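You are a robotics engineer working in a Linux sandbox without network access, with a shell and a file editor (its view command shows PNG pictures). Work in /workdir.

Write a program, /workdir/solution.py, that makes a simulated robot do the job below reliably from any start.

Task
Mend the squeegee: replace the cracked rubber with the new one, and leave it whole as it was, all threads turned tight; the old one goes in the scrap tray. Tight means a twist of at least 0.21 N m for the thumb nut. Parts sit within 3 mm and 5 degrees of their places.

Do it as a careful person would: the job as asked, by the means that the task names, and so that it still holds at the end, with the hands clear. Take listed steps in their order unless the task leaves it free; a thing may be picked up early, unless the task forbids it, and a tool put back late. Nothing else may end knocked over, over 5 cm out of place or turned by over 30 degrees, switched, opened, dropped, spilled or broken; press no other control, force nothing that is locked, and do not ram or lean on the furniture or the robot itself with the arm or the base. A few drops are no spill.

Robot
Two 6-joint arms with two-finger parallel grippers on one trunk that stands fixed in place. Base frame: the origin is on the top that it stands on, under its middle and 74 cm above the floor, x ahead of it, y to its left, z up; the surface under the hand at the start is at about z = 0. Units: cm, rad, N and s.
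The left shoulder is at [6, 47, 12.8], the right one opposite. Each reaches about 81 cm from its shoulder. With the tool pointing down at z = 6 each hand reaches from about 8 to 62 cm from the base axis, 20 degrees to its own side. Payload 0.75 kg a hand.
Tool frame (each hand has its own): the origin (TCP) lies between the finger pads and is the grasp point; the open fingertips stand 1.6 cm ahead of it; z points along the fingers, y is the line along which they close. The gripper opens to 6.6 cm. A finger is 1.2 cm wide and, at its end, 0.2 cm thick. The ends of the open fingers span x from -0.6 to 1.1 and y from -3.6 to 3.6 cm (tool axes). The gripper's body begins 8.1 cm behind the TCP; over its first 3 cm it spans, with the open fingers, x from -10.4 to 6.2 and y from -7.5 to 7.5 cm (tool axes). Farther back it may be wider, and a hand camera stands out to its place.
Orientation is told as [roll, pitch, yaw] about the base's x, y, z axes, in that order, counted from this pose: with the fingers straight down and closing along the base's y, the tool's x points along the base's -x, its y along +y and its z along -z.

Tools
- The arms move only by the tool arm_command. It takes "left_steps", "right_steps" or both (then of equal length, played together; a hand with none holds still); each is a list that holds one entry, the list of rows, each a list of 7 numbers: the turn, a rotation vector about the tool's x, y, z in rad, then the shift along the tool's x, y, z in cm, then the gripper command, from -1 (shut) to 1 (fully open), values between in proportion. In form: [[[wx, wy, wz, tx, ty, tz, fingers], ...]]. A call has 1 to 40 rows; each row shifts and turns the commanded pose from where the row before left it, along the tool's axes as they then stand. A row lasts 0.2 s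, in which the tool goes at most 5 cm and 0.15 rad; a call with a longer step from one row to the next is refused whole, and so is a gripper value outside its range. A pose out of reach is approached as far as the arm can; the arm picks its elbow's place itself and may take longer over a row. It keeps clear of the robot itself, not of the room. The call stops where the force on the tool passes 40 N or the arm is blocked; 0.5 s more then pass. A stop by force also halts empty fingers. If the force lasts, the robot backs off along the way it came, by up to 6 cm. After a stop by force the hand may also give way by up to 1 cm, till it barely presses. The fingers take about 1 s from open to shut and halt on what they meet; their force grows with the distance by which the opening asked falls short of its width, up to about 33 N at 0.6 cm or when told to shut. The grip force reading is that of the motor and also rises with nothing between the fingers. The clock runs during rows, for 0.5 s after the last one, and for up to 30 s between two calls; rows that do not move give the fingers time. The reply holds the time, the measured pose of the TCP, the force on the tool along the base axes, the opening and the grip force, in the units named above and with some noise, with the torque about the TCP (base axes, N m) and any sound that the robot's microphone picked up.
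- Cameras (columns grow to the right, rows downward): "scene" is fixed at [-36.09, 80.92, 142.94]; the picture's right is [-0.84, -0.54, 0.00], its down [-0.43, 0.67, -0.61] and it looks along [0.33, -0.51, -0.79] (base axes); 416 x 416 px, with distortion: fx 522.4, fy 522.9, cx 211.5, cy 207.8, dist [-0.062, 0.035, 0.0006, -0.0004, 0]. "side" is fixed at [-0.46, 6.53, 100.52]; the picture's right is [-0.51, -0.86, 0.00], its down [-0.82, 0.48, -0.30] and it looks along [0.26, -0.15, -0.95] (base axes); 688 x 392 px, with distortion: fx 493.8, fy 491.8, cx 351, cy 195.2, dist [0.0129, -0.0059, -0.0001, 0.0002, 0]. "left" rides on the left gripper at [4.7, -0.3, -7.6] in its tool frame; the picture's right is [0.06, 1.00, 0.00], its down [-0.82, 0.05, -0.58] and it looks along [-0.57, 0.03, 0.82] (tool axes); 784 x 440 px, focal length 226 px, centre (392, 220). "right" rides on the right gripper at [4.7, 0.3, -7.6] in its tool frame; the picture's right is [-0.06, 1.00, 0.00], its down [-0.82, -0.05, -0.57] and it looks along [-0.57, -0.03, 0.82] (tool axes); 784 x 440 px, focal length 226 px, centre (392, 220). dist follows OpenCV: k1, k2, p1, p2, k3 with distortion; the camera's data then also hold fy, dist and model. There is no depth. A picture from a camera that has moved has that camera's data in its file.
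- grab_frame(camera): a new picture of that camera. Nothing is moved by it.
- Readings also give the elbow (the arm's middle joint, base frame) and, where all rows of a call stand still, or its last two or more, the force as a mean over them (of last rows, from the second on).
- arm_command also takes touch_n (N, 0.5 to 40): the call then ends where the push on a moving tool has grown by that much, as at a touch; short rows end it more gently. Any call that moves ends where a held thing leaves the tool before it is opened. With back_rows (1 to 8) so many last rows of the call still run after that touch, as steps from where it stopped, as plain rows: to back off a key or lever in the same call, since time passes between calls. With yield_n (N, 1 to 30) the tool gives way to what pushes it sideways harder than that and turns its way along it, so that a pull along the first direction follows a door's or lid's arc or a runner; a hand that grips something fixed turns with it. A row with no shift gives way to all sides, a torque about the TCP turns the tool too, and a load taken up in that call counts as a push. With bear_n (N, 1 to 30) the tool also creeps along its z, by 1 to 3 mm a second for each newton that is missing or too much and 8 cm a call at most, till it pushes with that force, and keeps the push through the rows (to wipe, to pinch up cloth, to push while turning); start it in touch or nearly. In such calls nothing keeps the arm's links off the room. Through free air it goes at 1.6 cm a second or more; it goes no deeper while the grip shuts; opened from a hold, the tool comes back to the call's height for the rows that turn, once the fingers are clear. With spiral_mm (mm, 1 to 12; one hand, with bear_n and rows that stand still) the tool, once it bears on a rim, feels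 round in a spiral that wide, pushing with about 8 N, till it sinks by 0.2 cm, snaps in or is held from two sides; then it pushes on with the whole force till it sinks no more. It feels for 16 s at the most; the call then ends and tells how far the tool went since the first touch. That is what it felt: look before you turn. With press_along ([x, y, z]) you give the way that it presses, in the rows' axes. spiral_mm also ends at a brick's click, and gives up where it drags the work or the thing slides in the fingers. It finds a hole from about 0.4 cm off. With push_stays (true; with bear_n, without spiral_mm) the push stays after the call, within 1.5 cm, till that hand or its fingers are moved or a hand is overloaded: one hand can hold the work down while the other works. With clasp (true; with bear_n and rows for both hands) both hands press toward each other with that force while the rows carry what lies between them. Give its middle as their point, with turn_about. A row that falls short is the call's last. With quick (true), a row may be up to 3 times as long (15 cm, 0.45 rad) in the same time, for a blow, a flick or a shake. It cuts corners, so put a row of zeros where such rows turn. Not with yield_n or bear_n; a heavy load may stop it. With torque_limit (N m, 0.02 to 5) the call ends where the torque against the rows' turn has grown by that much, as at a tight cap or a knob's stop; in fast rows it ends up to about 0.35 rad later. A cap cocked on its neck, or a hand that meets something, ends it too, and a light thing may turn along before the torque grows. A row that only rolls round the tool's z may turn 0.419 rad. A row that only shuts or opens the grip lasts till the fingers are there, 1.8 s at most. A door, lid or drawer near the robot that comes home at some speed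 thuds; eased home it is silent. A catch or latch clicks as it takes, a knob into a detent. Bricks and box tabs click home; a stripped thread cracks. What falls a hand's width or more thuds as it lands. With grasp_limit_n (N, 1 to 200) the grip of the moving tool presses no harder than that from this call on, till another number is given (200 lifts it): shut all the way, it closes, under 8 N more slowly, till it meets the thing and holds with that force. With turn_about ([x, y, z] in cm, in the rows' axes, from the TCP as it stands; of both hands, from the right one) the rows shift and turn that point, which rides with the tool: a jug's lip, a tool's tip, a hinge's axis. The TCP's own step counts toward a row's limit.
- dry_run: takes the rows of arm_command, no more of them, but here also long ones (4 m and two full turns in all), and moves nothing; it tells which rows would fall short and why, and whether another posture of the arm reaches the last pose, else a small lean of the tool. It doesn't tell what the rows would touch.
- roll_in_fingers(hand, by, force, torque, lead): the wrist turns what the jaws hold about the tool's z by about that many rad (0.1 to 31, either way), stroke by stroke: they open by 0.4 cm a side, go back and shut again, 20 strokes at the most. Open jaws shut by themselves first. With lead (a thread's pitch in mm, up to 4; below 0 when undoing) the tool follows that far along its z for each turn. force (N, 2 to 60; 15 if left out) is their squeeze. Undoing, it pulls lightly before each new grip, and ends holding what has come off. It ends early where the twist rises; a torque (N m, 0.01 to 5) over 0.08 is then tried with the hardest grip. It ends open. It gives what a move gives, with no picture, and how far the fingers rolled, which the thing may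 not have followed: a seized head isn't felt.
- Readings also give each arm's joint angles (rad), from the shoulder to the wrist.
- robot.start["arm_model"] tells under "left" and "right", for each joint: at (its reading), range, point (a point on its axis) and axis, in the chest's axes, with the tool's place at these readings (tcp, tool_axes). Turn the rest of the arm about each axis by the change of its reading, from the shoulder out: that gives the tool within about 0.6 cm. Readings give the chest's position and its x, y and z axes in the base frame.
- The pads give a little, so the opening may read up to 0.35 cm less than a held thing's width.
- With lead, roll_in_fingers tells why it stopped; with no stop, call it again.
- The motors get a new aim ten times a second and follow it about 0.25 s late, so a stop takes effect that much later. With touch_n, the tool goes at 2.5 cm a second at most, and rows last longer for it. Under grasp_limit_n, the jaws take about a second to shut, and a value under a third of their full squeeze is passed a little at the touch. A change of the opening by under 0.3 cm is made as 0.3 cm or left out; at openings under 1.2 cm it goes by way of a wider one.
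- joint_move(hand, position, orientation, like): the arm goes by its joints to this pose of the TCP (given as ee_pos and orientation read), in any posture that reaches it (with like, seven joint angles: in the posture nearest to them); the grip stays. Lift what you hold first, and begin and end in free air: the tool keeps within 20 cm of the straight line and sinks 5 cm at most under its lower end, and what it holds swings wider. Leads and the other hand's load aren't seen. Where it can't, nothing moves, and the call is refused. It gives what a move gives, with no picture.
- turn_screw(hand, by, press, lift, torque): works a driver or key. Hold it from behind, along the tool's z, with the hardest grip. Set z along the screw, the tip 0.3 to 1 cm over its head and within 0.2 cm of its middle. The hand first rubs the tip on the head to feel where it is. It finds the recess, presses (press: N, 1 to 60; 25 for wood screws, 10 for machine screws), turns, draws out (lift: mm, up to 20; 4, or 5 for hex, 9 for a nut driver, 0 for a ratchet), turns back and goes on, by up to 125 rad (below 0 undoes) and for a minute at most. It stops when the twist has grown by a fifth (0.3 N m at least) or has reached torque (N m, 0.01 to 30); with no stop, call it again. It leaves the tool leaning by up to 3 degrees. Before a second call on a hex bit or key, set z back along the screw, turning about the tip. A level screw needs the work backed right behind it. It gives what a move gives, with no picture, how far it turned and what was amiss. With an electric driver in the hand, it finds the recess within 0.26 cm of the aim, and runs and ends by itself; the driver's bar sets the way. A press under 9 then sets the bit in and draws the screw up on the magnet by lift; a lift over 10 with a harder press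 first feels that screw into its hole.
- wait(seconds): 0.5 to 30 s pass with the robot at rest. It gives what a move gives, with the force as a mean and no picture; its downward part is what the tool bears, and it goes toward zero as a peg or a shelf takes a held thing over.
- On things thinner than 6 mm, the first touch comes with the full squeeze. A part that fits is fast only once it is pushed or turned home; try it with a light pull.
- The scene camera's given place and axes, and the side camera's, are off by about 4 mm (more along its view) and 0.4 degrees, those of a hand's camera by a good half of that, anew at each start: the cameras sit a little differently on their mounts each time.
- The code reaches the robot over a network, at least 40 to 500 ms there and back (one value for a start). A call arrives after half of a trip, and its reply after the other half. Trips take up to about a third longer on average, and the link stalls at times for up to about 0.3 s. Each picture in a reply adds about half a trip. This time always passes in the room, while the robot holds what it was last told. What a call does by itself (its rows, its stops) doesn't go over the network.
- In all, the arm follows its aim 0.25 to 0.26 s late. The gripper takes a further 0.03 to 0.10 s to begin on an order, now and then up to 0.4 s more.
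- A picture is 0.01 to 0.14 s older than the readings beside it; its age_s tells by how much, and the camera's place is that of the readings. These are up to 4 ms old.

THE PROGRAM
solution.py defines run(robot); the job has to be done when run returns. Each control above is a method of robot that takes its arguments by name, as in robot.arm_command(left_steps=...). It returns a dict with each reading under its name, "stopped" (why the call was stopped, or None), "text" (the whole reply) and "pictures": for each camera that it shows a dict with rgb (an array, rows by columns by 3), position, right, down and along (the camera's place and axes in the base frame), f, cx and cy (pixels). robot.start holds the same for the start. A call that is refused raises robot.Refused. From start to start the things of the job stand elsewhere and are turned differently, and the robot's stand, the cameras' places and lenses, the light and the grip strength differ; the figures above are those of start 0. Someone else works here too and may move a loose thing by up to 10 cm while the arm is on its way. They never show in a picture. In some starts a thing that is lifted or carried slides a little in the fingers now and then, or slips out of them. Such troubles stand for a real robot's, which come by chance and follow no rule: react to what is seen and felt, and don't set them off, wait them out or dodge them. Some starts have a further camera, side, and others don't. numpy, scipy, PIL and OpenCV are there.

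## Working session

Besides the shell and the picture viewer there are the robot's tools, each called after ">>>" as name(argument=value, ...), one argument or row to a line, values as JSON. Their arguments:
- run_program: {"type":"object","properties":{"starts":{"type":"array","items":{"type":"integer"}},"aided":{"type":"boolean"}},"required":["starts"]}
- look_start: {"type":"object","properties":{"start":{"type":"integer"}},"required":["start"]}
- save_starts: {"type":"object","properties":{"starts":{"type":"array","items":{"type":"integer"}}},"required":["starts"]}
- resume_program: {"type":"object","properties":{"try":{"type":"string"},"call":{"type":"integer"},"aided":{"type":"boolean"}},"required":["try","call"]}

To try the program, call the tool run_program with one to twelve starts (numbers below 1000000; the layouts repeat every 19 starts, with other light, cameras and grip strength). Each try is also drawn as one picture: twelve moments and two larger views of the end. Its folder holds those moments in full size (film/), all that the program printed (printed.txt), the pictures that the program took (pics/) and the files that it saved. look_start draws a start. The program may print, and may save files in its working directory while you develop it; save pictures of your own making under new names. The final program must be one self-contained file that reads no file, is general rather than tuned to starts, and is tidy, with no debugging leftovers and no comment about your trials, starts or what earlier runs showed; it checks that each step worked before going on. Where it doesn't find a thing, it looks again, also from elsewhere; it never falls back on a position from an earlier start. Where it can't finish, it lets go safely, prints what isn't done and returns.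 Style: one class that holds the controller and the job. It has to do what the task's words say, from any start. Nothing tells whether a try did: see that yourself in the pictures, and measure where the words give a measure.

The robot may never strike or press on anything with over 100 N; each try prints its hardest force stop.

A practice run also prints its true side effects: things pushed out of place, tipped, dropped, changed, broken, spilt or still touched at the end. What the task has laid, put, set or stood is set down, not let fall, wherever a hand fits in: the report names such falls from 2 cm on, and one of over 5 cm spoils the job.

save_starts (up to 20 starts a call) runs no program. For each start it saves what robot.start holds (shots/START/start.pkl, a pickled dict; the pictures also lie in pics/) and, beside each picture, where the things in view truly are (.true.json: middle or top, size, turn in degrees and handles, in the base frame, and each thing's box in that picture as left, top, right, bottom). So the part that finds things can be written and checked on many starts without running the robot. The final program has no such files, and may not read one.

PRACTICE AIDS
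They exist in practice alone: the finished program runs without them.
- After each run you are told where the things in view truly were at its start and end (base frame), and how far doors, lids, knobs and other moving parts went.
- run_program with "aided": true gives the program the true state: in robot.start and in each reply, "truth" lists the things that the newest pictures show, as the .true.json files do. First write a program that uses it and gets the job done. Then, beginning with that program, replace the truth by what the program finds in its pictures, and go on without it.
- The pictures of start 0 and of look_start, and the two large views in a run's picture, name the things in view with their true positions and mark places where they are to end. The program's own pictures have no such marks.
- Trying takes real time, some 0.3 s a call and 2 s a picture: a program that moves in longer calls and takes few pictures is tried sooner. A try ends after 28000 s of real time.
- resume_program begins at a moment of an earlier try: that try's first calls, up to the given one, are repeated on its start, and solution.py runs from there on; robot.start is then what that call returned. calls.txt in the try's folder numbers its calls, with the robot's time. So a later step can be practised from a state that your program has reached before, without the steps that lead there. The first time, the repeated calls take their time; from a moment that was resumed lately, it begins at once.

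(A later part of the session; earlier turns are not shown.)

```bash
cd /workdir; for f in tmp/lib.py tmp/mont.py tmp/base.py; do echo "#### $f"; cat $f; done; echo; echo "#### solution tail"; tail -60 solution.py
```

```text
#### tmp/lib.py
import glob,pickle,sys,json,time
for _f in sorted(glob.glob('/workdir/src/[a-d]_*.py')): exec(compile(open(_f).read(),_f,'exec'))
sys.path.insert(0,'/workdir/tmp')
from mont import mont
np.set_printoptions(precision=3,suppress=True,linewidth=200)
DOWN=np.diag([-1.,1,-1])
def reading(r,h): return frame(r[h+'_ee_pos'],Rotation.from_euler('xyz',r[h+'_orientation']).as_matrix()@DOWN)
def draw(view,fit,S=2,crop=None):
    im=cv2.resize(np.clip(view.rgb,0,255).astype(np.uint8)[...,::-1],None,fx=S,fy=S,interpolation=cv2.INTER_CUBIC)
    m=cv2.resize(view.clear,None,fx=S,fy=S)<.5
    im[m]=im[m]*np.array([1,.7,.7])+np.array([0,0,0])
    e=fit.edges
    for i,p in enumerate(e.pixel):
        ok=getattr(e,'met',np.zeros(len(e.pixel),bool))[i]
        cv2.circle(im,(int((p[0]+.5)*S*16-8),int((p[1]+.5)*S*16-8)),16,(255,255,0) if ok else (255,0,255),-1,cv2.LINE_AA,4)
    if crop: im=im[crop[1]*S:crop[3]*S,crop[0]*S:crop[2]*S]
    return im
def body(shape,pose,spread,parent=None): return Record(shape=shape,pose=pose,spread=spread,parent=parent)
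#### tmp/mont.py
import cv2,numpy as np,sys
def mont(files,cols,out,scale=1,labels=None):
    ims=[]
    for i,f in enumerate(files):
        im=cv2.imread(f) if isinstance(f,str) else f.copy()
        if scale!=1: im=cv2.resize(im,None,fx=scale,fy=scale,interpolation=cv2.INTER_AREA if scale<1 else cv2.INTER_CUBIC)
        cv2.putText(im,str(labels[i] if labels else i),(5,20),0,0.6,(0,255,255),2)
        ims.append(im)
    h=max(i.shape[0] for i in ims);w=max(i.shape[1] for i in ims)
    rows=(len(ims)+cols-1)//cols
    M=np.zeros((rows*h,cols*w,3),np.uint8)
    for i,im in enumerate(ims):
        r,c=divmod(i,cols);M[r*h:r*h+im.shape[0],c*w:c*w+im.shape[1]]=im
    cv2.imwrite(out,M)
if __name__=='__main__':
    mont([f'shots/{s}/pics/000_scene.png' for s in range(19)],5,'tmp/m_scene.png')
    mont([f'shots/{s}/pics/000_side.png' for s in range(9)],3,'tmp/m_side1.png')
    mont([f'shots/{s}/pics/000_side.png' for s in range(9,19)],3,'tmp/m_side2.png',labels=list(range(9,19)))
#### tmp/base.py
import time, pickle
import numpy as np
import cv2
from scipy.spatial.transform import Rotation as Rot

DOWN = np.diag([-1.0, 1.0, -1.0])
def Rz(a): return Rot.from_rotvec([0,0,a]).as_matrix()
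def rv(v): return Rot.from_rotvec(v).as_matrix()
def pose_of(r, h):
    return np.array(r[h+'_ee_pos'],float), Rot.from_euler('xyz', r[h+'_orientation']).as_matrix() @ DOWN

class B:
    def __init__(s, robot):
        s.robot=robot; s.r=robot.start
        s.cmd={h:pose_of(s.r,h) for h in ('left','right')}
        s.g={h:1.0 for h in ('left','right')}
        s.n=0; s.log=[]; s.verbose=False
    def rows(s,h,p,R,g,step=4.0,ang=0.13,hold=0):
        p0,R0=s.cmd[h]
        w=Rot.from_matrix(R0.T@R).as_rotvec()
        n=max(1,int(np.ceil(max(np.linalg.norm(p-p0)/step,np.linalg.norm(w)/ang))))
        out=[];Rc=R0
        for i in range(n):
            out.append(list(map(float,np.r_[w/n,Rc.T@(p-p0)/n,g])))
            Rc=Rc@rv(w/n)
        out+= [[0,0,0,0,0,0,g]]*hold
        return out
    def move(s,h,p,R,g=None,step=4.0,ang=0.13,hold=0,**k):
        p=np.array(p,float)
        if g is not None: s.g[h]=g
        rows=s.rows(h,p,R,s.g[h],step,ang,hold)
        for i in range(0,len(rows),40):
            s.r=s.robot.arm_command(**{h+'_steps':[rows[i:i+40]]},**k)
        s.cmd[h]=(p,R)
        s.rep(h)
        return s.r
    def rep(s,h):
        p,R=s.cmd[h]
        q,Q=pose_of(s.r,h)
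        s.log.append((h,p,R,{k:v for k,v in s.r.items() if k not in('text','pictures','truth')})); pickle.dump(s.log,open('log.pkl','wb'))
        if s.verbose: print('t',s.r['time'],h,'cmd',np.round(p,2),'err',np.round(q-p,2),'rot',np.round(np.degrees(Rot.from_matrix(Q@R.T).as_rotvec()),2),'F',s.r[h+'_contact_force'],'T',s.r[h+'_ft_torque'],'gap',s.r[h+'_finger_gap'],s.r[h+'_gripper_force'],'stop',s.r['stopped'],list(s.r.get('pictures',{})))
    def snap(s,c,tag=''):
        r=s.robot.grab_frame(camera=c)
        r['reading']=s.r; pickle.dump(r,open(f'snap{s.n:03d}_{c}{tag}.pkl','wb')); s.n+=1
        return r

#### solution tail

class B:
    def __init__(s, robot):
        s.robot=robot; s.r=robot.start
        s.cmd={h:pose_of(s.r,h) for h in ('left','right')}
        s.g={h:1.0 for h in ('left','right')}
        s.n=0; s.log=[]; s.verbose=False
    def rows(s,h,p,R,g,step=4.0,ang=0.13,hold=0):
        p0,R0=s.cmd[h]
        w=Rot.from_matrix(R0.T@R).as_rotvec()
        n=max(1,int(np.ceil(max(np.linalg.norm(p-p0)/step,np.linalg.norm(w)/ang))))
        out=[];Rc=R0
        for i in range(n):
            out.append(list(map(float,np.r_[w/n,Rc.T@(p-p0)/n,g])))
            Rc=Rc@rv(w/n)
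        out+= [[0,0,0,0,0,0,g]]*hold
        return out
    def move(s,h,p,R,g=None,step=4.0,ang=0.13,hold=0,**k):
        p=np.array(p,float)
        if g is not None: s.g[h]=g
        rows=s.rows(h,p,R,s.g[h],step,ang,hold)
        for i in range(0,len(rows),40):
            s.r=s.robot.arm_command(**{h+'_steps':[rows[i:i+40]]},**k)
        s.cmd[h]=(p,R)
        s.rep(h)
        return s.r
    def rep(s,h):
        p,R=s.cmd[h]
        q,Q=pose_of(s.r,h)
        s.log.append((h,p,R,{k:v for k,v in s.r.items() if k not in('text','pictures','truth')})); pickle.dump(s.log,open('log.pkl','wb'))
        if s.verbose: print('t',s.r['time'],h,'cmd',np.round(p,2),'err',np.round(q-p,2),'rot',np.round(np.degrees(Rot.from_matrix(Q@R.T).as_rotvec()),2),'F',s.r[h+'_contact_force'],'T',s.r[h+'_ft_torque'],'gap',s.r[h+'_finger_gap'],s.r[h+'_gripper_force'],'stop',s.r['stopped'],list(s.r.get('pictures',{})))
    def snap(s,c,tag=''):
        r=s.robot.grab_frame(camera=c)
        r['reading']=s.r; pickle.dump(r,open(f'snap{s.n:03d}_{c}{tag}.pkl','wb')); s.n+=1
        return r

def run(robot):
    b=B(robot)
    rng=np.random.default_rng(1)
    T={t['name']:t for t in robot.start['truth']}
    c=np.array(T['clamp strip']['centre']); c[2]=0
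    b.move('left',[25,40,26],DOWN)
    h='right'
    b.move(h,c+[0,0,18],DOWN)
    for i,yaw in enumerate(np.r_[np.linspace(0,-3.0,7),np.linspace(-2.7,1.5,12)]):
        z=rng.uniform(8,15); tilt=rng.normal(0,.15,2)
        R=Rz(yaw)@rv([tilt[0],tilt[1],0])@DOWN
        p=c+[0,0,z]+Rz(yaw)@[rng.uniform(-3,2),rng.uniform(-3,3),0]
        b.move(h,p,R,hold=2); b.snap(h)
    R=Rz(-0.4)@DOWN
    p=c+[0,0,9]
    b.move(h,p,R,hold=2); b.snap(h)
    for ax in range(3):
        for d in [.25]*8+[-.25]*16+[.25]*8:
            p=p+np.eye(3)[ax]*d
            b.move(h,p,R)
        b.snap(h)
    for w in range(10):
        b.r=robot.wait(seconds=1); b.rep(h)
    b.snap(h)
```

View /workdir/start0/pics/000_side.png

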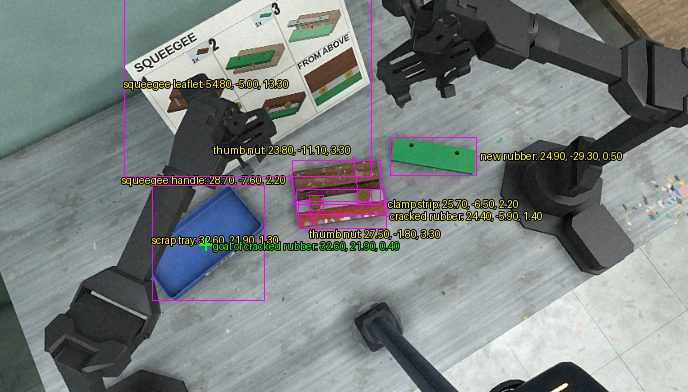

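View /workdir/tmp/m_scene.png

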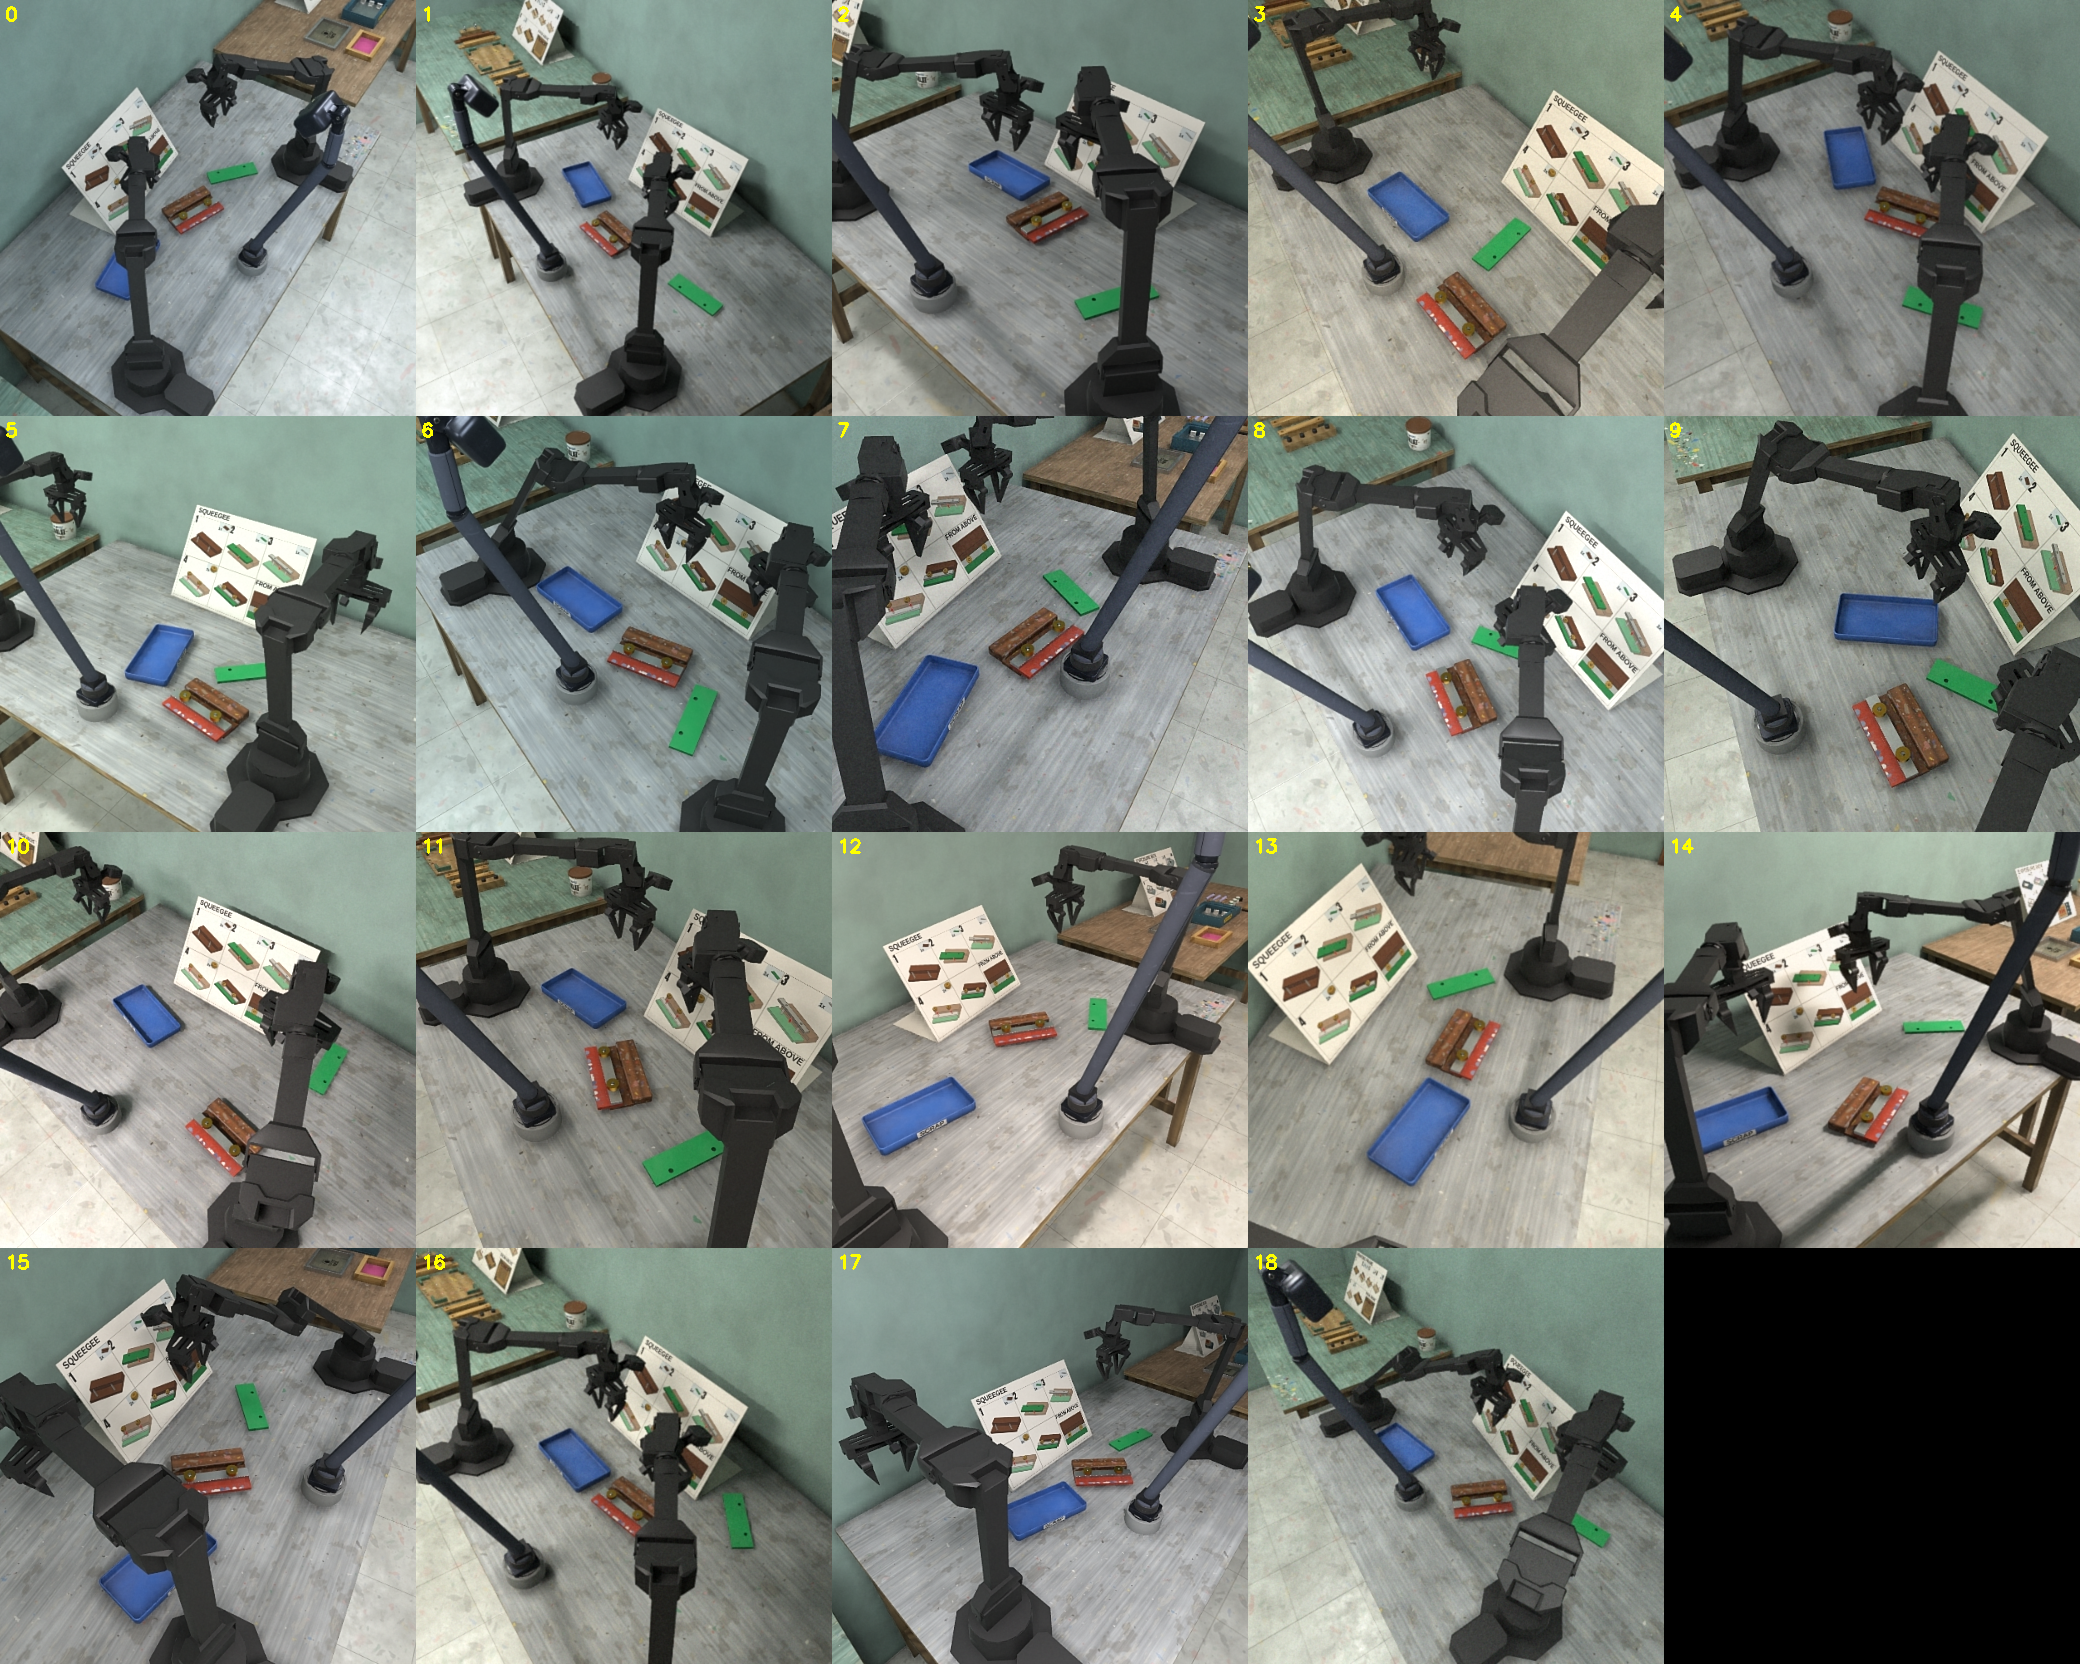

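```bash
cd /workdir; cat tmp/t4.py; python -c "
import pickle
s=pickle.load(open('shots/0/start.pkl','rb'))
print(s.keys()); print(s['text']); print(s['arm_model'])
"; cat shots/0/pics/000_scene.true.json; cat tmp/lst.py; python tmp/lst.py
```

```text
exec(open('/workdir/tmp/lib.py').read())
np.set_printoptions(precision=2)
P=pickle.load(open('tmp/poses.pkl','rb'))
for s in (0,12):
    d=pickle.load(open(f'shots/{s}/start.pkl','rb')); h='right'
    ch=make_chain(d['arm_model'][h],frame(d['chest position']))
    Js=[];E=[];Q=[];Rs=[]
    for ss,read,tool,fr,r,f in P:
        if ss!=s: continue
        q,_=solve(ch,read,np.array(r[h+'_joint angles'])[JOINTS]); _,J=forward(ch,q)
        q2,_=solve(ch,tool,q)
        E.append(untwist(inverse(read)@tool)); Js.append(J); Q.append(q); Rs.append(read)
        print(np.round(q,2),'dq',np.round((q2-q)*1000).astype(int),'base',tool[:3,3]-read[:3,3],np.degrees(read[:3,:3]@E[-1][3:]))
    W=np.array([1,1,1,15,15,15])
    def fit(basis,name):
        A=np.vstack([basis(J,T,q)*W[:,None] for J,T,q in zip(Js,Rs,Q)]); y=np.concatenate([e*W for e in E])
        x=np.linalg.solve(A.T@A+1e-3*np.eye(A.shape[1]),A.T@y); r=(y-A@x).reshape(-1,6)/W
        print(name,'rms',r[:,:3].std(0),np.degrees(r[:,3:].std(0)),'x',np.round(x,3))
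    def basef(T):
        Ti=inverse(T); R=Ti[:3,:3]; p=T[:3,3]-[6,-47,0]
        return np.block([[R,R@np.cross(np.eye(3),p).T],[np.zeros((3,3)),R]])
    fit(lambda J,T,q:J,'joints')
    fit(lambda J,T,q:np.c_[J,basef(T)[:,:3]],'joints+shift')
    fit(lambda J,T,q:np.c_[J,basef(T)],'joints+base')
    fit(lambda J,T,q:np.c_[J,basef(T),np.eye(6)],'joints+base+tool')
dict_keys(['stopped', 'text', 'time', 'left_ee_pos', 'left_orientation', 'left_contact_force', 'left_ft_torque', 'left_finger_gap', 'left_gripper_force', 'left_joint angles', 'left_elbow', 'right_ee_pos', 'right_orientation', 'right_contact_force', 'right_ft_torque', 'right_finger_gap', 'right_gripper_force', 'right_joint angles', 'right_elbow', 'chest position', 'chest axes', 'pictures', 'arm_model'])
time: 0.0
left_ee_pos: [34.64, 7.42, 21.46]
left_orientation: [0.009, 0.007, -0.003]
left_contact_force: [0.5, 0.5, -0.3]
left_ft_torque: [0.04, 0.0, 0.01]
left_finger_gap: 6.61
left_gripper_force: 0.0
left_joint angles: [0.944, 0.497, 0.0, 0.904, 0.002, 1.752, 0.941]
left_elbow: [17.51, 31.21, 36.31]
right_ee_pos: [27.2, -22.79, 32.59]
right_orientation: [-0.007, 0.006, 0.0]
right_contact_force: [0.7, 0.0, 0.8]
right_ft_torque: [-0.04, 0.03, -0.01]
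right_finger_gap: 6.61
right_gripper_force: 0.0
right_joint angles: [0.852, -0.068, 0.0, 1.319, 0.0, 1.899, 0.852]
right_elbow: [8.61, -44.1, 43.09]
chest position: [-0.01, -0.02, 12.8]
chest axes: [[1.0, 0.0, 0.0], [0.0, 1.0, 0.0], [0.0, 0.0, 1.0]]
{'left': {'at': [0.94405, 0.49655, 0.00017, 0.90391, 0.00105, 1.75249, 0.94073], 'range': [[-3.05433, 3.05433], [-1.81514, 1.22173], [0.0, 0.0], [0.03491, 3.10669], [-3.05433, 3.05433], [-1.8326, 2.19911], [-3.05433, 3.05433]], 'point': [[6.0, 47.0, -4.8], [6.0, 47.0, 0.0], [6.0, 47.0, 0.0], [17.45, 31.18, 23.54], [29.02, 15.22, 26.93], [34.8, 7.24, 28.63], [34.72, 7.33, 18.15]], 'axis': [[0.0, 0.0, -1.0], [0.8099, 0.5866, 0.0], [0.0, 0.0, 0.0], [0.8099, 0.5866, 0.0], [-0.5781, 0.7982, -0.1694], [0.81, 0.5864, -0.0011], [0.0076, -0.0086, 0.9999]], 'slides': [False, False, False, False, False, False, False], 'tcp': [34.65, 7.41, 8.65], 'tool_axes': [[-1.0, 0.0026, 0.0068], [0.0027, 1.0, 0.0086], [-0.0068, 0.0086, -0.9999]]}, 'right': {'at': [0.85224, -0.06807, 0.0, 1.31964, -0.00035, 1.89979, 0.85172], 'range': [[-3.05433, 3.05433], [-1.81514, 1.22173], [0.0, 0.0], [0.03491, 3.10669], [-3.05433, 3.05433], [-1.8326, 2.19911], [-3.05433, 3.05433]], 'point': [[6.0, -47.0, -4.8], [6.0, -47.0, 0.0], [6.0, -47.0, 0.0], [8.57, -44.06, 30.34], [21.07, -29.77, 36.62], [27.32, -22.62, 39.75], [27.25, -22.7, 29.28]], 'axis': [[0.0, 0.0, 1.0], [-0.7528, 0.6582, 0.0], [0.0, 0.0, 0.0], [-0.7528, 0.6582, 0.0], [0.625, 0.7148, 0.3138], [-0.7528, 0.6583, -0.0003], [-0.0062, -0.0075, -1.0]], 'slides': [False, False, False, False, False, False, False], 'tcp': [27.2, -22.77, 19.78], 'tool_axes': [[-1.0, 0.0003, 0.0054], [0.0003, 1.0, -0.0075], [-0.0054, -0.0075, -1.0]]}}
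{"time_s": 0.0, "things": [{"name": "squeegee handle", "centre": [28.7, -7.6, 2.2], "size": [18.0, 9.6, 4.3], "yaw": -112.0, "tilt": 0, "foot_top_z": [0.0, 4.3], "box": [162, 185, 213, 230]}, {"name": "new rubber", "centre": [24.9, -29.3, 0.5], "size": [18.0, 5.5, 0.9], "yaw": -131.0, "tilt": 0, "foot_top_z": [0.0, 0.9], "box": [206, 162, 258, 184]}, {"name": "clamp strip", "centre": [25.7, -6.5, 2.2], "size": [18.0, 2.5, 0.8], "yaw": -112.0, "tilt": 0, "foot_top_z": [1.8, 2.6], "box": [171, 197, 219, 227]}, {"name": "thumb nut", "centre": [27.5, -1.8, 3.3], "size": [2.8, 2.8, 1.5], "yaw": -112.0, "tilt": 0, "foot_top_z": [2.6, 4.1], "box": [179, 212, 187, 220]}, {"name": "thumb nut", "centre": [23.8, -11.1, 3.3], "size": [2.8, 2.8, 1.5], "yaw": -112.0, "tilt": 0, "foot_top_z": [2.6, 4.1], "box": [204, 198, 211, 206]}, {"name": "cracked rubber", "centre": [24.4, -5.9, 1.4], "size": [18.0, 5.5, 0.9], "yaw": -112.0, "tilt": 0, "foot_top_z": [0.9, 1.8], "box": [171, 203, 224, 235]}, {"name": "scrap", "top": [32.6, 21.9, 0.4], "size": [22.4, 11.4], "yaw": -79.0}, {"name": "scrap tray", "centre": [32.6, 21.9, 1.3], "size": [23.0, 12.0, 2.5], "yaw": -79.0, "tilt": 0, "foot_top_z": [0.0, 2.5], "box": [95, 239, 160, 301]}, {"name": "squeegee leaflet", "centre": [54.8, -5.0, 13.3], "size": [42.0, 19.3, 26.5], "yaw": -85.0, "tilt": 0, "foot_top_z": [0.0, 26.5], "box": [61, 87, 178, 236]}]}import json,pickle,glob
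for s in range(19):
    d=pickle.load(open(f'shots/{s}/start.pkl','rb'))
    print('---',s,list(d['pictures']) if 'pictures' in d else [k for k in d if isinstance(d[k],dict) and 'rgb' in d[k]], d['left_ee_pos'],d['right_ee_pos'], d['chest position'])
    seen={}
    for f in glob.glob(f'shots/{s}/pics/*.true.json'):
        for t in json.load(open(f))['things']:
            seen[(t['name'],tuple(t.get('centre',t.get('top'))))]=t
    for k,t in sorted(seen.items()):
        print('  ',t['name'],k[1],t['size'],t['yaw'],t.get('foot_top_z'))
--- 0 ['scene', 'right', 'left', 'side'] [34.64, 7.42, 21.46] [27.2, -22.79, 32.59] [-0.01, -0.02, 12.8]
   clamp strip (25.7, -6.5, 2.2) [18.0, 2.5, 0.8] -112.0 [1.8, 2.6]
   cracked rubber (24.4, -5.9, 1.4) [18.0, 5.5, 0.9] -112.0 [0.9, 1.8]
   new rubber (24.9, -29.3, 0.5) [18.0, 5.5, 0.9] -131.0 [0.0, 0.9]
   scrap (32.6, 21.9, 0.4) [22.4, 11.4] -79.0 None
   scrap tray (32.6, 21.9, 1.3) [23.0, 12.0, 2.5] -79.0 [0.0, 2.5]
   squeegee handle (28.7, -7.6, 2.2) [18.0, 9.6, 4.3] -112.0 [0.0, 4.3]
   squeegee leaflet (54.8, -5.0, 13.3) [42.0, 19.3, 26.5] -85.0 [0.0, 26.5]
   thumb nut (23.8, -11.1, 3.3) [2.8, 2.8, 1.5] -112.0 [2.6, 4.1]
   thumb nut (27.5, -1.8, 3.3) [2.8, 2.8, 1.5] -112.0 [2.6, 4.1]
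--- 1 ['scene', 'right', 'left', 'side'] [37.98, 26.03, 21.69] [33.05, -12.72, 21.48] [0.0, 0.0, 12.8]
   clamp strip (21.8, 3.8, 2.2) [18.0, 2.5, 0.8] -81.0 [1.8, 2.6]
   cracked rubber (20.4, 3.6, 1.4) [18.0, 5.5, 0.9] -81.0 [0.9, 1.8]
   new rubber (34.4, -32.1, 0.5) [18.0, 5.5, 0.9] 105.0 [0.0, 0.9]
   scrap (28.9, 31.5, 0.4) [22.4, 11.4] -96.0 None
   scrap tray (28.9, 31.5, 1.3) [23.0, 12.0, 2.5] -96.0 [0.0, 2.5]
   squeegee handle (25.0, 4.4, 2.2) [18.0, 9.6, 4.3] -81.0 [0.0, 4.3]
   squeegee leaflet (58.5, 8.0, 13.3) [42.0, 19.3, 26.5] -78.0 [0.0, 26.5]
   thumb nut (21.0, 8.8, 3.3) [2.8, 2.8, 1.5] -81.0 [2.6, 4.1]
   thumb nut (22.5, -1.1, 3.3) [2.8, 2.8, 1.5] -81.0 [2.6, 4.1]
--- 2 ['scene', 'right', 'left', 'side'] [33.52, 11.34, 21.54] [31.84, -15.55, 26.03] [0.0, 0.02, 12.8]
   clamp strip (36.6, -1.3, 2.2) [18.0, 2.5, 0.8] -8.0 [1.8, 2.6]
   cracked rubber (36.4, -2.7, 1.4) [18.0, 5.5, 0.9] -8.0 [0.9, 1.8]
   new rubber (27.0, -29.7, 0.5) [18.0, 5.5, 0.9] -25.0 [0.0, 0.9]
   scrap (43.6, 22.4, 0.4) [22.4, 11.4] -90.0 None
   scrap tray (43.6, 22.4, 1.3) [23.0, 12.0, 2.5] -90.0 [0.0, 2.5]
   squeegee handle (37.0, 1.9, 2.2) [18.0, 9.6, 4.3] -8.0 [0.0, 4.3]
   squeegee leaflet (62.9, -2.3, 13.3) [42.0, 19.3, 26.5] -96.0 [0.0, 26.5]
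   thumb nut (31.6, -0.6, 3.3) [2.8, 2.8, 1.5] -8.0 [2.6, 4.1]
   thumb nut (41.5, -2.0, 3.3) [2.8, 2.8, 1.5] -8.0 [2.6, 4.1]
--- 3 ['scene', 'right', 'left', 'side'] [39.61, 47.04, 20.46] [27.73, -42.73, 32.41] [0.01, 0.01, 12.8]
   clamp strip (8.7, -18.5, 2.2) [18.0, 2.5, 0.8] -83.0 [1.8, 2.6]
   cracked rubber (7.3, -18.7, 1.4) [18.0, 5.5, 0.9] -83.0 [0.9, 1.8]
   empty brown ink tub (57.0, 79.0, 4.1) [8.8, 8.8, 8.2] -80.0 [0.0, 8.2]
   lid (57.0, 79.0, 8.1) [9.6, 9.6, 1.0] -80.0 [7.7, 8.6]
   new rubber (30.6, -6.8, 0.5) [18.0, 5.5, 0.9] -164.0 [0.0, 0.9]
   scrap (15.4, 17.4, 0.4) [22.4, 11.4] -81.0 None
   scrap tray (15.4, 17.4, 1.3) [23.0, 12.0, 2.5] -81.0 [0.0, 2.5]
   squeegee handle (11.9, -18.2, 2.2) [18.0, 9.6, 4.3] -83.0 [0.0, 4.3]
   thumb nut (8.1, -13.6, 3.3) [2.8, 2.8, 1.5] -83.0 [2.6, 4.1]
   thumb nut (9.2, -23.5, 3.3) [2.8, 2.8, 1.5] -83.0 [2.6, 4.1]
--- 4 ['scene', 'right', 'left', 'side'] [32.53, 14.07, 21.48] [33.8, -10.58, 21.48] [-0.01, -0.0, 12.81]
   clamp strip (32.5, 1.9, 2.2) [18.0, 2.5, 0.8] -55.0 [1.8, 2.6]
   cracked rubber (31.3, 1.0, 1.4) [18.0, 5.5, 0.9] -55.0 [0.9, 1.8]
   new rubber (26.5, -24.7, 0.5) [18.0, 5.5, 0.9] 129.0 [0.0, 0.9]
   scrap (32.0, 29.3, 0.4) [22.4, 11.4] -110.0 None
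   scrap tray (32.0, 29.3, 1.3) [23.0, 12.0, 2.5] -110.0 [0.0, 2.5]
   squeegee handle (35.1, 3.7, 2.2) [18.0, 9.6, 4.3] -55.0 [0.0, 4.3]
   squeegee leaflet (56.8, 8.8, 13.3) [42.0, 19.3, 26.5] -89.0 [0.0, 26.5]
   thumb nut (29.6, 5.9, 3.3) [2.8, 2.8, 1.5] -55.0 [2.6, 4.1]
   thumb nut (35.4, -2.2, 3.3) [2.8, 2.8, 1.5] -55.0 [2.6, 4.1]
--- 5 ['scene', 'right', 'left', 'side'] [39.59, 47.07, 23.36] [35.75, -47.26, 23.89] [0.01, 0.0, 12.79]
   clamp strip (11.8, -22.7, 2.2) [18.0, 2.5, 0.8] -98.0 [1.8, 2.6]
   cracked rubber (10.4, -22.5, 1.4) [18.0, 5.5, 0.9] -98.0 [0.9, 1.8]
   empty brown ink tub (62.0, 79.0, 4.1) [8.8, 8.8, 8.2] -80.0 [0.0, 8.2]
   lid (62.0, 79.0, 8.1) [9.6, 9.6, 1.0] -80.0 [7.7, 8.6]
   new rubber (32.0, -24.3, 0.5) [18.0, 5.5, 0.9] -47.0 [0.0, 0.9]
   scrap (24.2, -0.5, 0.4) [22.4, 11.4] 17.0 None
   squeegee handle (15.0, -23.1, 2.2) [18.0, 9.6, 4.3] -98.0 [0.0, 4.3]
   thumb nut (11.1, -27.6, 3.3) [2.8, 2.8, 1.5] -98.0 [2.6, 4.1]
   thumb nut (12.5, -17.7, 3.3) [2.8, 2.8, 1.5] -98.0 [2.6, 4.1]
--- 6 ['scene', 'right', 'left', 'side'] [34.89, 6.24, 21.36] [34.92, -23.08, 24.37] [-0.01, -0.0, 12.79]
   clamp strip (17.7, -4.4, 2.2) [18.0, 2.5, 0.8] -62.0 [1.8, 2.6]
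   cracked rubber (16.5, -5.0, 1.4) [18.0, 5.5, 0.9] -62.0 [0.9, 1.8]
   new rubber (16.8, -23.1, 0.5) [18.0, 5.5, 0.9] 30.0 [0.0, 0.9]
   scrap (16.0, 24.3, 0.4) [22.4, 11.4] -81.0 None
   scrap tray (16.0, 24.3, 1.3) [23.0, 12.0, 2.5] -81.0 [0.0, 2.5]
   squeegee handle (20.6, -2.9, 2.2) [18.0, 9.6, 4.3] -62.0 [0.0, 4.3]
   squeegee leaflet (50.5, 8.6, 13.3) [42.0, 19.3, 26.5] -83.0 [0.0, 26.5]
   thumb nut (15.4, 0.0, 3.3) [2.8, 2.8, 1.5] -62.0 [2.6, 4.1]
   thumb nut (20.1, -8.8, 3.3) [2.8, 2.8, 1.5] -62.0 [2.6, 4.1]
--- 7 ['scene', 'right', 'left', 'side'] [34.0, 9.93, 23.64] [36.43, -20.59, 21.62] [0.01, 0.0, 12.8]
   clamp strip (11.7, -3.4, 2.2) [18.0, 2.5, 0.8] -101.0 [1.8, 2.6]
   cracked rubber (10.3, -3.1, 1.4) [18.0, 5.5, 0.9] -101.0 [0.9, 1.8]
   new rubber (16.3, -24.1, 0.5) [18.0, 5.5, 0.9] -29.0 [0.0, 0.9]
   scrap (22.1, 22.0, 0.4) [22.4, 11.4] -76.0 None
   scrap tray (22.1, 22.0, 1.3) [23.0, 12.0, 2.5] -76.0 [0.0, 2.5]
   squeegee handle (14.8, -4.0, 2.2) [18.0, 9.6, 4.3] -101.0 [0.0, 4.3]
   squeegee leaflet (49.3, -7.2, 13.3) [42.0, 19.3, 26.5] -89.0 [0.0, 26.5]
   thumb nut (10.7, -8.3, 3.3) [2.8, 2.8, 1.5] -101.0 [2.6, 4.1]
   thumb nut (12.6, 1.5, 3.3) [2.8, 2.8, 1.5] -101.0 [2.6, 4.1]
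--- 8 ['scene', 'right', 'left', 'side'] [36.79, 20.0, 21.57] [34.26, -8.96, 21.47] [0.01, 0.0, 12.81]
   clamp strip (21.3, -1.9, 2.2) [18.0, 2.5, 0.8] -101.0 [1.8, 2.6]
   cracked rubber (20.0, -1.6, 1.4) [18.0, 5.5, 0.9] -101.0 [0.9, 1.8]
   new rubber (42.0, 4.4, 0.5) [18.0, 5.5, 0.9] -56.0 [0.0, 0.9]
   scrap (26.1, 27.3, 0.4) [22.4, 11.4] -92.0 None
   scrap tray (26.1, 27.3, 1.3) [23.0, 12.0, 2.5] -92.0 [0.0, 2.5]
   squeegee handle (24.5, -2.5, 2.2) [18.0, 9.6, 4.3] -101.0 [0.0, 4.3]
   squeegee leaflet (61.9, -4.1, 13.3) [42.0, 19.3, 26.5] -90.0 [0.0, 26.5]
   thumb nut (20.4, -6.8, 3.3) [2.8, 2.8, 1.5] -101.0 [2.6, 4.1]
   thumb nut (22.2, 3.1, 3.3) [2.8, 2.8, 1.5] -101.0 [2.6, 4.1]
--- 9 ['scene', 'right', 'left', 'side'] [34.55, 7.74, 21.42] [33.63, -24.9, 21.74] [0.01, -0.0, 12.79]
   clamp strip (19.5, -9.6, 2.2) [18.0, 2.5, 0.8] -86.0 [1.8, 2.6]
   cracked rubber (18.1, -9.7, 1.4) [18.0, 5.5, 0.9] -86.0 [0.9, 1.8]
   new rubber (39.5, -5.2, 0.5) [18.0, 5.5, 0.9] 129.0 [0.0, 0.9]
   scrap (29.7, 16.9, 0.4) [22.4, 11.4] 153.0 None
   scrap tray (29.7, 16.9, 1.3) [23.0, 12.0, 2.5] 153.0 [0.0, 2.5]
   squeegee handle (22.7, -9.4, 2.2) [18.0, 9.6, 4.3] -86.0 [0.0, 4.3]
   squeegee leaflet (63.2, 18.4, 13.3) [42.0, 19.3, 26.5] -94.0 [0.0, 26.5]
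   thumb nut (19.2, -4.6, 3.3) [2.8, 2.8, 1.5] -86.0 [2.6, 4.1]
   thumb nut (19.8, -14.6, 3.3) [2.8, 2.8, 1.5] -86.0 [2.6, 4.1]
--- 10 ['scene', 'right', 'left', 'side'] [39.55, 46.96, 20.45] [29.82, -33.19, 33.88] [0.02, 0.01, 12.8]
   clamp strip (16.4, -27.8, 2.2) [18.0, 2.5, 0.8] -94.0 [1.8, 2.6]
   cracked rubber (15.0, -27.7, 1.4) [18.0, 5.5, 0.9] -94.0 [0.9, 1.8]
   lid (67.0, 79.0, 8.1) [9.6, 9.6, 1.0] -80.0 [7.7, 8.6]
   new rubber (54.4, -36.1, 0.5) [18.0, 5.5, 0.9] -172.0 [0.0, 0.9]
   scrap (31.4, 17.5, 0.4) [22.4, 11.4] -100.0 None
   scrap tray (31.4, 17.5, 1.3) [23.0, 12.0, 2.5] -100.0 [0.0, 2.5]
   squeegee handle (19.6, -28.0, 2.2) [18.0, 9.6, 4.3] -94.0 [0.0, 4.3]
   thumb nut (16.0, -32.8, 3.3) [2.8, 2.8, 1.5] -94.0 [2.6, 4.1]
   thumb nut (16.7, -22.8, 3.3) [2.8, 2.8, 1.5] -94.0 [2.6, 4.1]
--- 11 ['scene', 'right', 'left', 'side'] [36.01, 21.39, 21.56] [33.87, -10.43, 21.48] [-0.0, 0.0, 12.81]
   clamp strip (18.7, 2.4, 2.2) [18.0, 2.5, 0.8] -109.0 [1.8, 2.6]
   cracked rubber (17.4, 2.9, 1.4) [18.0, 5.5, 0.9] -109.0 [0.9, 1.8]
   new rubber (22.0, -23.3, 0.5) [18.0, 5.5, 0.9] 175.0 [0.0, 0.9]
   scrap (26.7, 30.2, 0.4) [22.4, 11.4] -76.0 None
   scrap tray (26.7, 30.2, 1.3) [23.0, 12.0, 2.5] -76.0 [0.0, 2.5]
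   squeegee handle (21.8, 1.4, 2.2) [18.0, 9.6, 4.3] -109.0 [0.0, 4.3]
   squeegee leaflet (49.7, -3.9, 13.3) [42.0, 19.3, 26.5] -81.0 [0.0, 26.5]
   thumb nut (17.1, -2.3, 3.3) [2.8, 2.8, 1.5] -109.0 [2.6, 4.1]
   thumb nut (20.3, 7.1, 3.3) [2.8, 2.8, 1.5] -109.0 [2.6, 4.1]
--- 12 ['scene', 'right', 'left', 'side'] [39.63, 46.94, 25.85] [36.36, -41.89, 26.34] [0.0, 0.0, 12.8]
   clamp strip (32.9, -17.8, 2.2) [18.0, 2.5, 0.8] -125.0 [1.8, 2.6]
   cracked rubber (31.8, -17.0, 1.4) [18.0, 5.5, 0.9] -125.0 [0.9, 1.8]
   new rubber (22.5, -41.4, 0.5) [18.0, 5.5, 0.9] -58.0 [0.0, 0.9]
   scrap (29.3, 21.7, 0.4) [22.4, 11.4] -102.0 None
   scrap tray (29.3, 21.7, 1.3) [23.0, 12.0, 2.5] -102.0 [0.0, 2.5]
   squeegee handle (35.6, -19.6, 2.2) [18.0, 9.6, 4.3] -125.0 [0.0, 4.3]
   squeegee leaflet (61.6, -18.9, 13.3) [42.0, 19.3, 26.5] -82.0 [0.0, 26.5]
   thumb nut (30.1, -21.9, 3.3) [2.8, 2.8, 1.5] -125.0 [2.6, 4.1]
   thumb nut (35.8, -13.7, 3.3) [2.8, 2.8, 1.5] -125.0 [2.6, 4.1]
--- 13 ['scene', 'right', 'left', 'side'] [39.66, 46.95, 25.17] [40.64, -42.59, 25.6] [0.02, 0.03, 12.8]
   clamp strip (18.1, -15.8, 2.2) [18.0, 2.5, 0.8] -99.0 [1.8, 2.6]
   cracked rubber (16.8, -15.6, 1.4) [18.0, 5.5, 0.9] -99.0 [0.9, 1.8]
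   empty brown ink tub (62.0, 74.0, 4.1) [8.8, 8.8, 8.2] -80.0 [0.0, 8.2]
   lid (62.0, 74.0, 8.1) [9.6, 9.6, 1.0] -80.0 [7.7, 8.6]
   new rubber (26.6, -36.1, 0.5) [18.0, 5.5, 0.9] -142.0 [0.0, 0.9]
   scrap (22.6, 8.9, 0.4) [22.4, 11.4] -106.0 None
   squeegee handle (21.4, -16.3, 2.2) [18.0, 9.6, 4.3] -99.0 [0.0, 4.3]
   squeegee leaflet (54.7, -23.7, 13.3) [42.0, 19.3, 26.5] -101.0 [0.0, 26.5]
   thumb nut (17.4, -20.8, 3.3) [2.8, 2.8, 1.5] -99.0 [2.6, 4.1]
   thumb nut (18.9, -10.9, 3.3) [2.8, 2.8, 1.5] -99.0 [2.6, 4.1]
--- 14 ['scene', 'right', 'left', 'side'] [36.38, 20.61, 21.62] [33.85, -10.42, 21.48] [-0.01, -0.0, 12.81]
   clamp strip (13.1, 3.8, 2.2) [18.0, 2.5, 0.8] -68.0 [1.8, 2.6]
   cracked rubber (11.8, 3.3, 1.4) [18.0, 5.5, 0.9] -68.0 [0.9, 1.8]
   new rubber (29.3, -34.0, 0.5) [18.0, 5.5, 0.9] 52.0 [0.0, 0.9]
   scrap (32.6, 30.3, 0.4) [22.4, 11.4] -101.0 None
   scrap tray (32.6, 30.3, 1.3) [23.0, 12.0, 2.5] -101.0 [0.0, 2.5]
   squeegee handle (16.1, 5.1, 2.2) [18.0, 9.6, 4.3] -68.0 [0.0, 4.3]
   squeegee leaflet (52.9, -7.1, 13.3) [42.0, 19.3, 26.5] -80.0 [0.0, 26.5]
   thumb nut (11.2, 8.5, 3.3) [2.8, 2.8, 1.5] -68.0 [2.6, 4.1]
   thumb nut (15.0, -0.8, 3.3) [2.8, 2.8, 1.5] -68.0 [2.6, 4.1]
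--- 15 ['scene', 'right', 'left', 'side'] [42.27, 35.17, 21.58] [35.33, -2.76, 21.34] [-0.0, -0.02, 12.79]
   clamp strip (24.6, 10.1, 2.2) [18.0, 2.5, 0.8] -144.0 [1.8, 2.6]
   cracked rubber (23.7, 11.2, 1.4) [18.0, 5.5, 0.9] -144.0 [0.9, 1.8]
   new rubber (26.3, -18.3, 0.5) [18.0, 5.5, 0.9] 127.0 [0.0, 0.9]
   scrap (24.1, 34.2, 0.4) [22.4, 11.4] -106.0 None
   scrap tray (24.1, 34.2, 1.3) [23.0, 12.0, 2.5] -106.0 [0.0, 2.5]
   squeegee handle (26.4, 7.5, 2.2) [18.0, 9.6, 4.3] -144.0 [0.0, 4.3]
   squeegee leaflet (52.9, -5.9, 13.3) [42.0, 19.3, 26.5] -92.0 [0.0, 26.5]
   thumb nut (20.5, 7.2, 3.3) [2.8, 2.8, 1.5] -144.0 [2.6, 4.1]
   thumb nut (28.6, 13.0, 3.3) [2.8, 2.8, 1.5] -144.0 [2.6, 4.1]
--- 16 ['scene', 'right', 'left', 'side'] [36.88, 19.87, 21.56] [33.64, -11.07, 21.49] [0.01, -0.02, 12.81]
   clamp strip (30.6, 1.9, 2.2) [18.0, 2.5, 0.8] -78.0 [1.8, 2.6]
   cracked rubber (29.2, 1.6, 1.4) [18.0, 5.5, 0.9] -78.0 [0.9, 1.8]
   new rubber (54.6, -17.1, 0.5) [18.0, 5.5, 0.9] -123.0 [0.0, 0.9]
   scrap (28.5, 26.5, 0.4) [22.4, 11.4] -87.0 None
   scrap tray (28.5, 26.5, 1.3) [23.0, 12.0, 2.5] -87.0 [0.0, 2.5]
   squeegee handle (33.8, 2.5, 2.2) [18.0, 9.6, 4.3] -78.0 [0.0, 4.3]
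   squeegee leaflet (57.5, 16.2, 13.3) [42.0, 19.3, 26.5] -86.0 [0.0, 26.5]
   thumb nut (29.6, 6.8, 3.3) [2.8, 2.8, 1.5] -78.0 [2.6, 4.1]
   thumb nut (31.6, -3.0, 3.3) [2.8, 2.8, 1.5] -78.0 [2.6, 4.1]
--- 17 ['scene', 'right', 'left', 'side'] [39.64, 46.97, 24.81] [33.2, -29.67, 25.26] [-0.01, 0.0, 12.79]
   clamp strip (19.0, -7.6, 2.2) [18.0, 2.5, 0.8] -134.0 [1.8, 2.6]
   cracked rubber (18.0, -6.7, 1.4) [18.0, 5.5, 0.9] -134.0 [0.9, 1.8]
   empty brown ink tub (52.0, 79.0, 4.1) [8.8, 8.8, 8.2] -80.0 [0.0, 8.2]
   lid (52.0, 79.0, 8.1) [9.6, 9.6, 1.0] -80.0 [7.7, 8.6]
   new rubber (23.6, -33.5, 0.5) [18.0, 5.5, 0.9] -102.0 [0.0, 0.9]
   scrap (23.1, 16.0, 0.4) [22.4, 11.4] -106.0 None
   scrap tray (23.1, 16.0, 1.3) [23.0, 12.0, 2.5] -106.0 [0.0, 2.5]
   squeegee handle (21.3, -9.9, 2.2) [18.0, 9.6, 4.3] -134.0 [0.0, 4.3]
   squeegee leaflet (45.5, -4.8, 13.3) [42.0, 19.3, 26.5] -89.0 [0.0, 26.5]
   thumb nut (15.5, -11.2, 3.3) [2.8, 2.8, 1.5] -134.0 [2.6, 4.1]
   thumb nut (22.4, -4.1, 3.3) [2.8, 2.8, 1.5] -134.0 [2.6, 4.1]
--- 18 ['scene', 'right', 'left', 'side'] [29.0, -0.8, 21.45] [25.44, -37.02, 32.02] [-0.0, 0.0, 12.82]
   clamp strip (17.2, -14.9, 2.2) [18.0, 2.5, 0.8] -26.0 [1.8, 2.6]
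   cracked rubber (16.6, -16.2, 1.4) [18.0, 5.5, 0.9] -26.0 [0.9, 1.8]
   new rubber (37.5, -37.1, 0.5) [18.0, 5.5, 0.9] -75.0 [0.0, 0.9]
   scrap (8.2, 21.3, 0.4) [22.4, 11.4] -79.0 None
   scrap tray (8.2, 21.3, 1.3) [23.0, 12.0, 2.5] -79.0 [0.0, 2.5]
   squeegee handle (18.6, -12.0, 2.2) [18.0, 9.6, 4.3] -26.0 [0.0, 4.3]
   squeegee leaflet (44.2, -3.1, 13.3) [42.0, 19.3, 26.5] -98.0 [0.0, 26.5]
   thumb nut (12.7, -12.7, 3.3) [2.8, 2.8, 1.5] -26.0 [2.6, 4.1]
   thumb nut (21.7, -17.1, 3.3) [2.8, 2.8, 1.5] -26.0 [2.6, 4.1]
```

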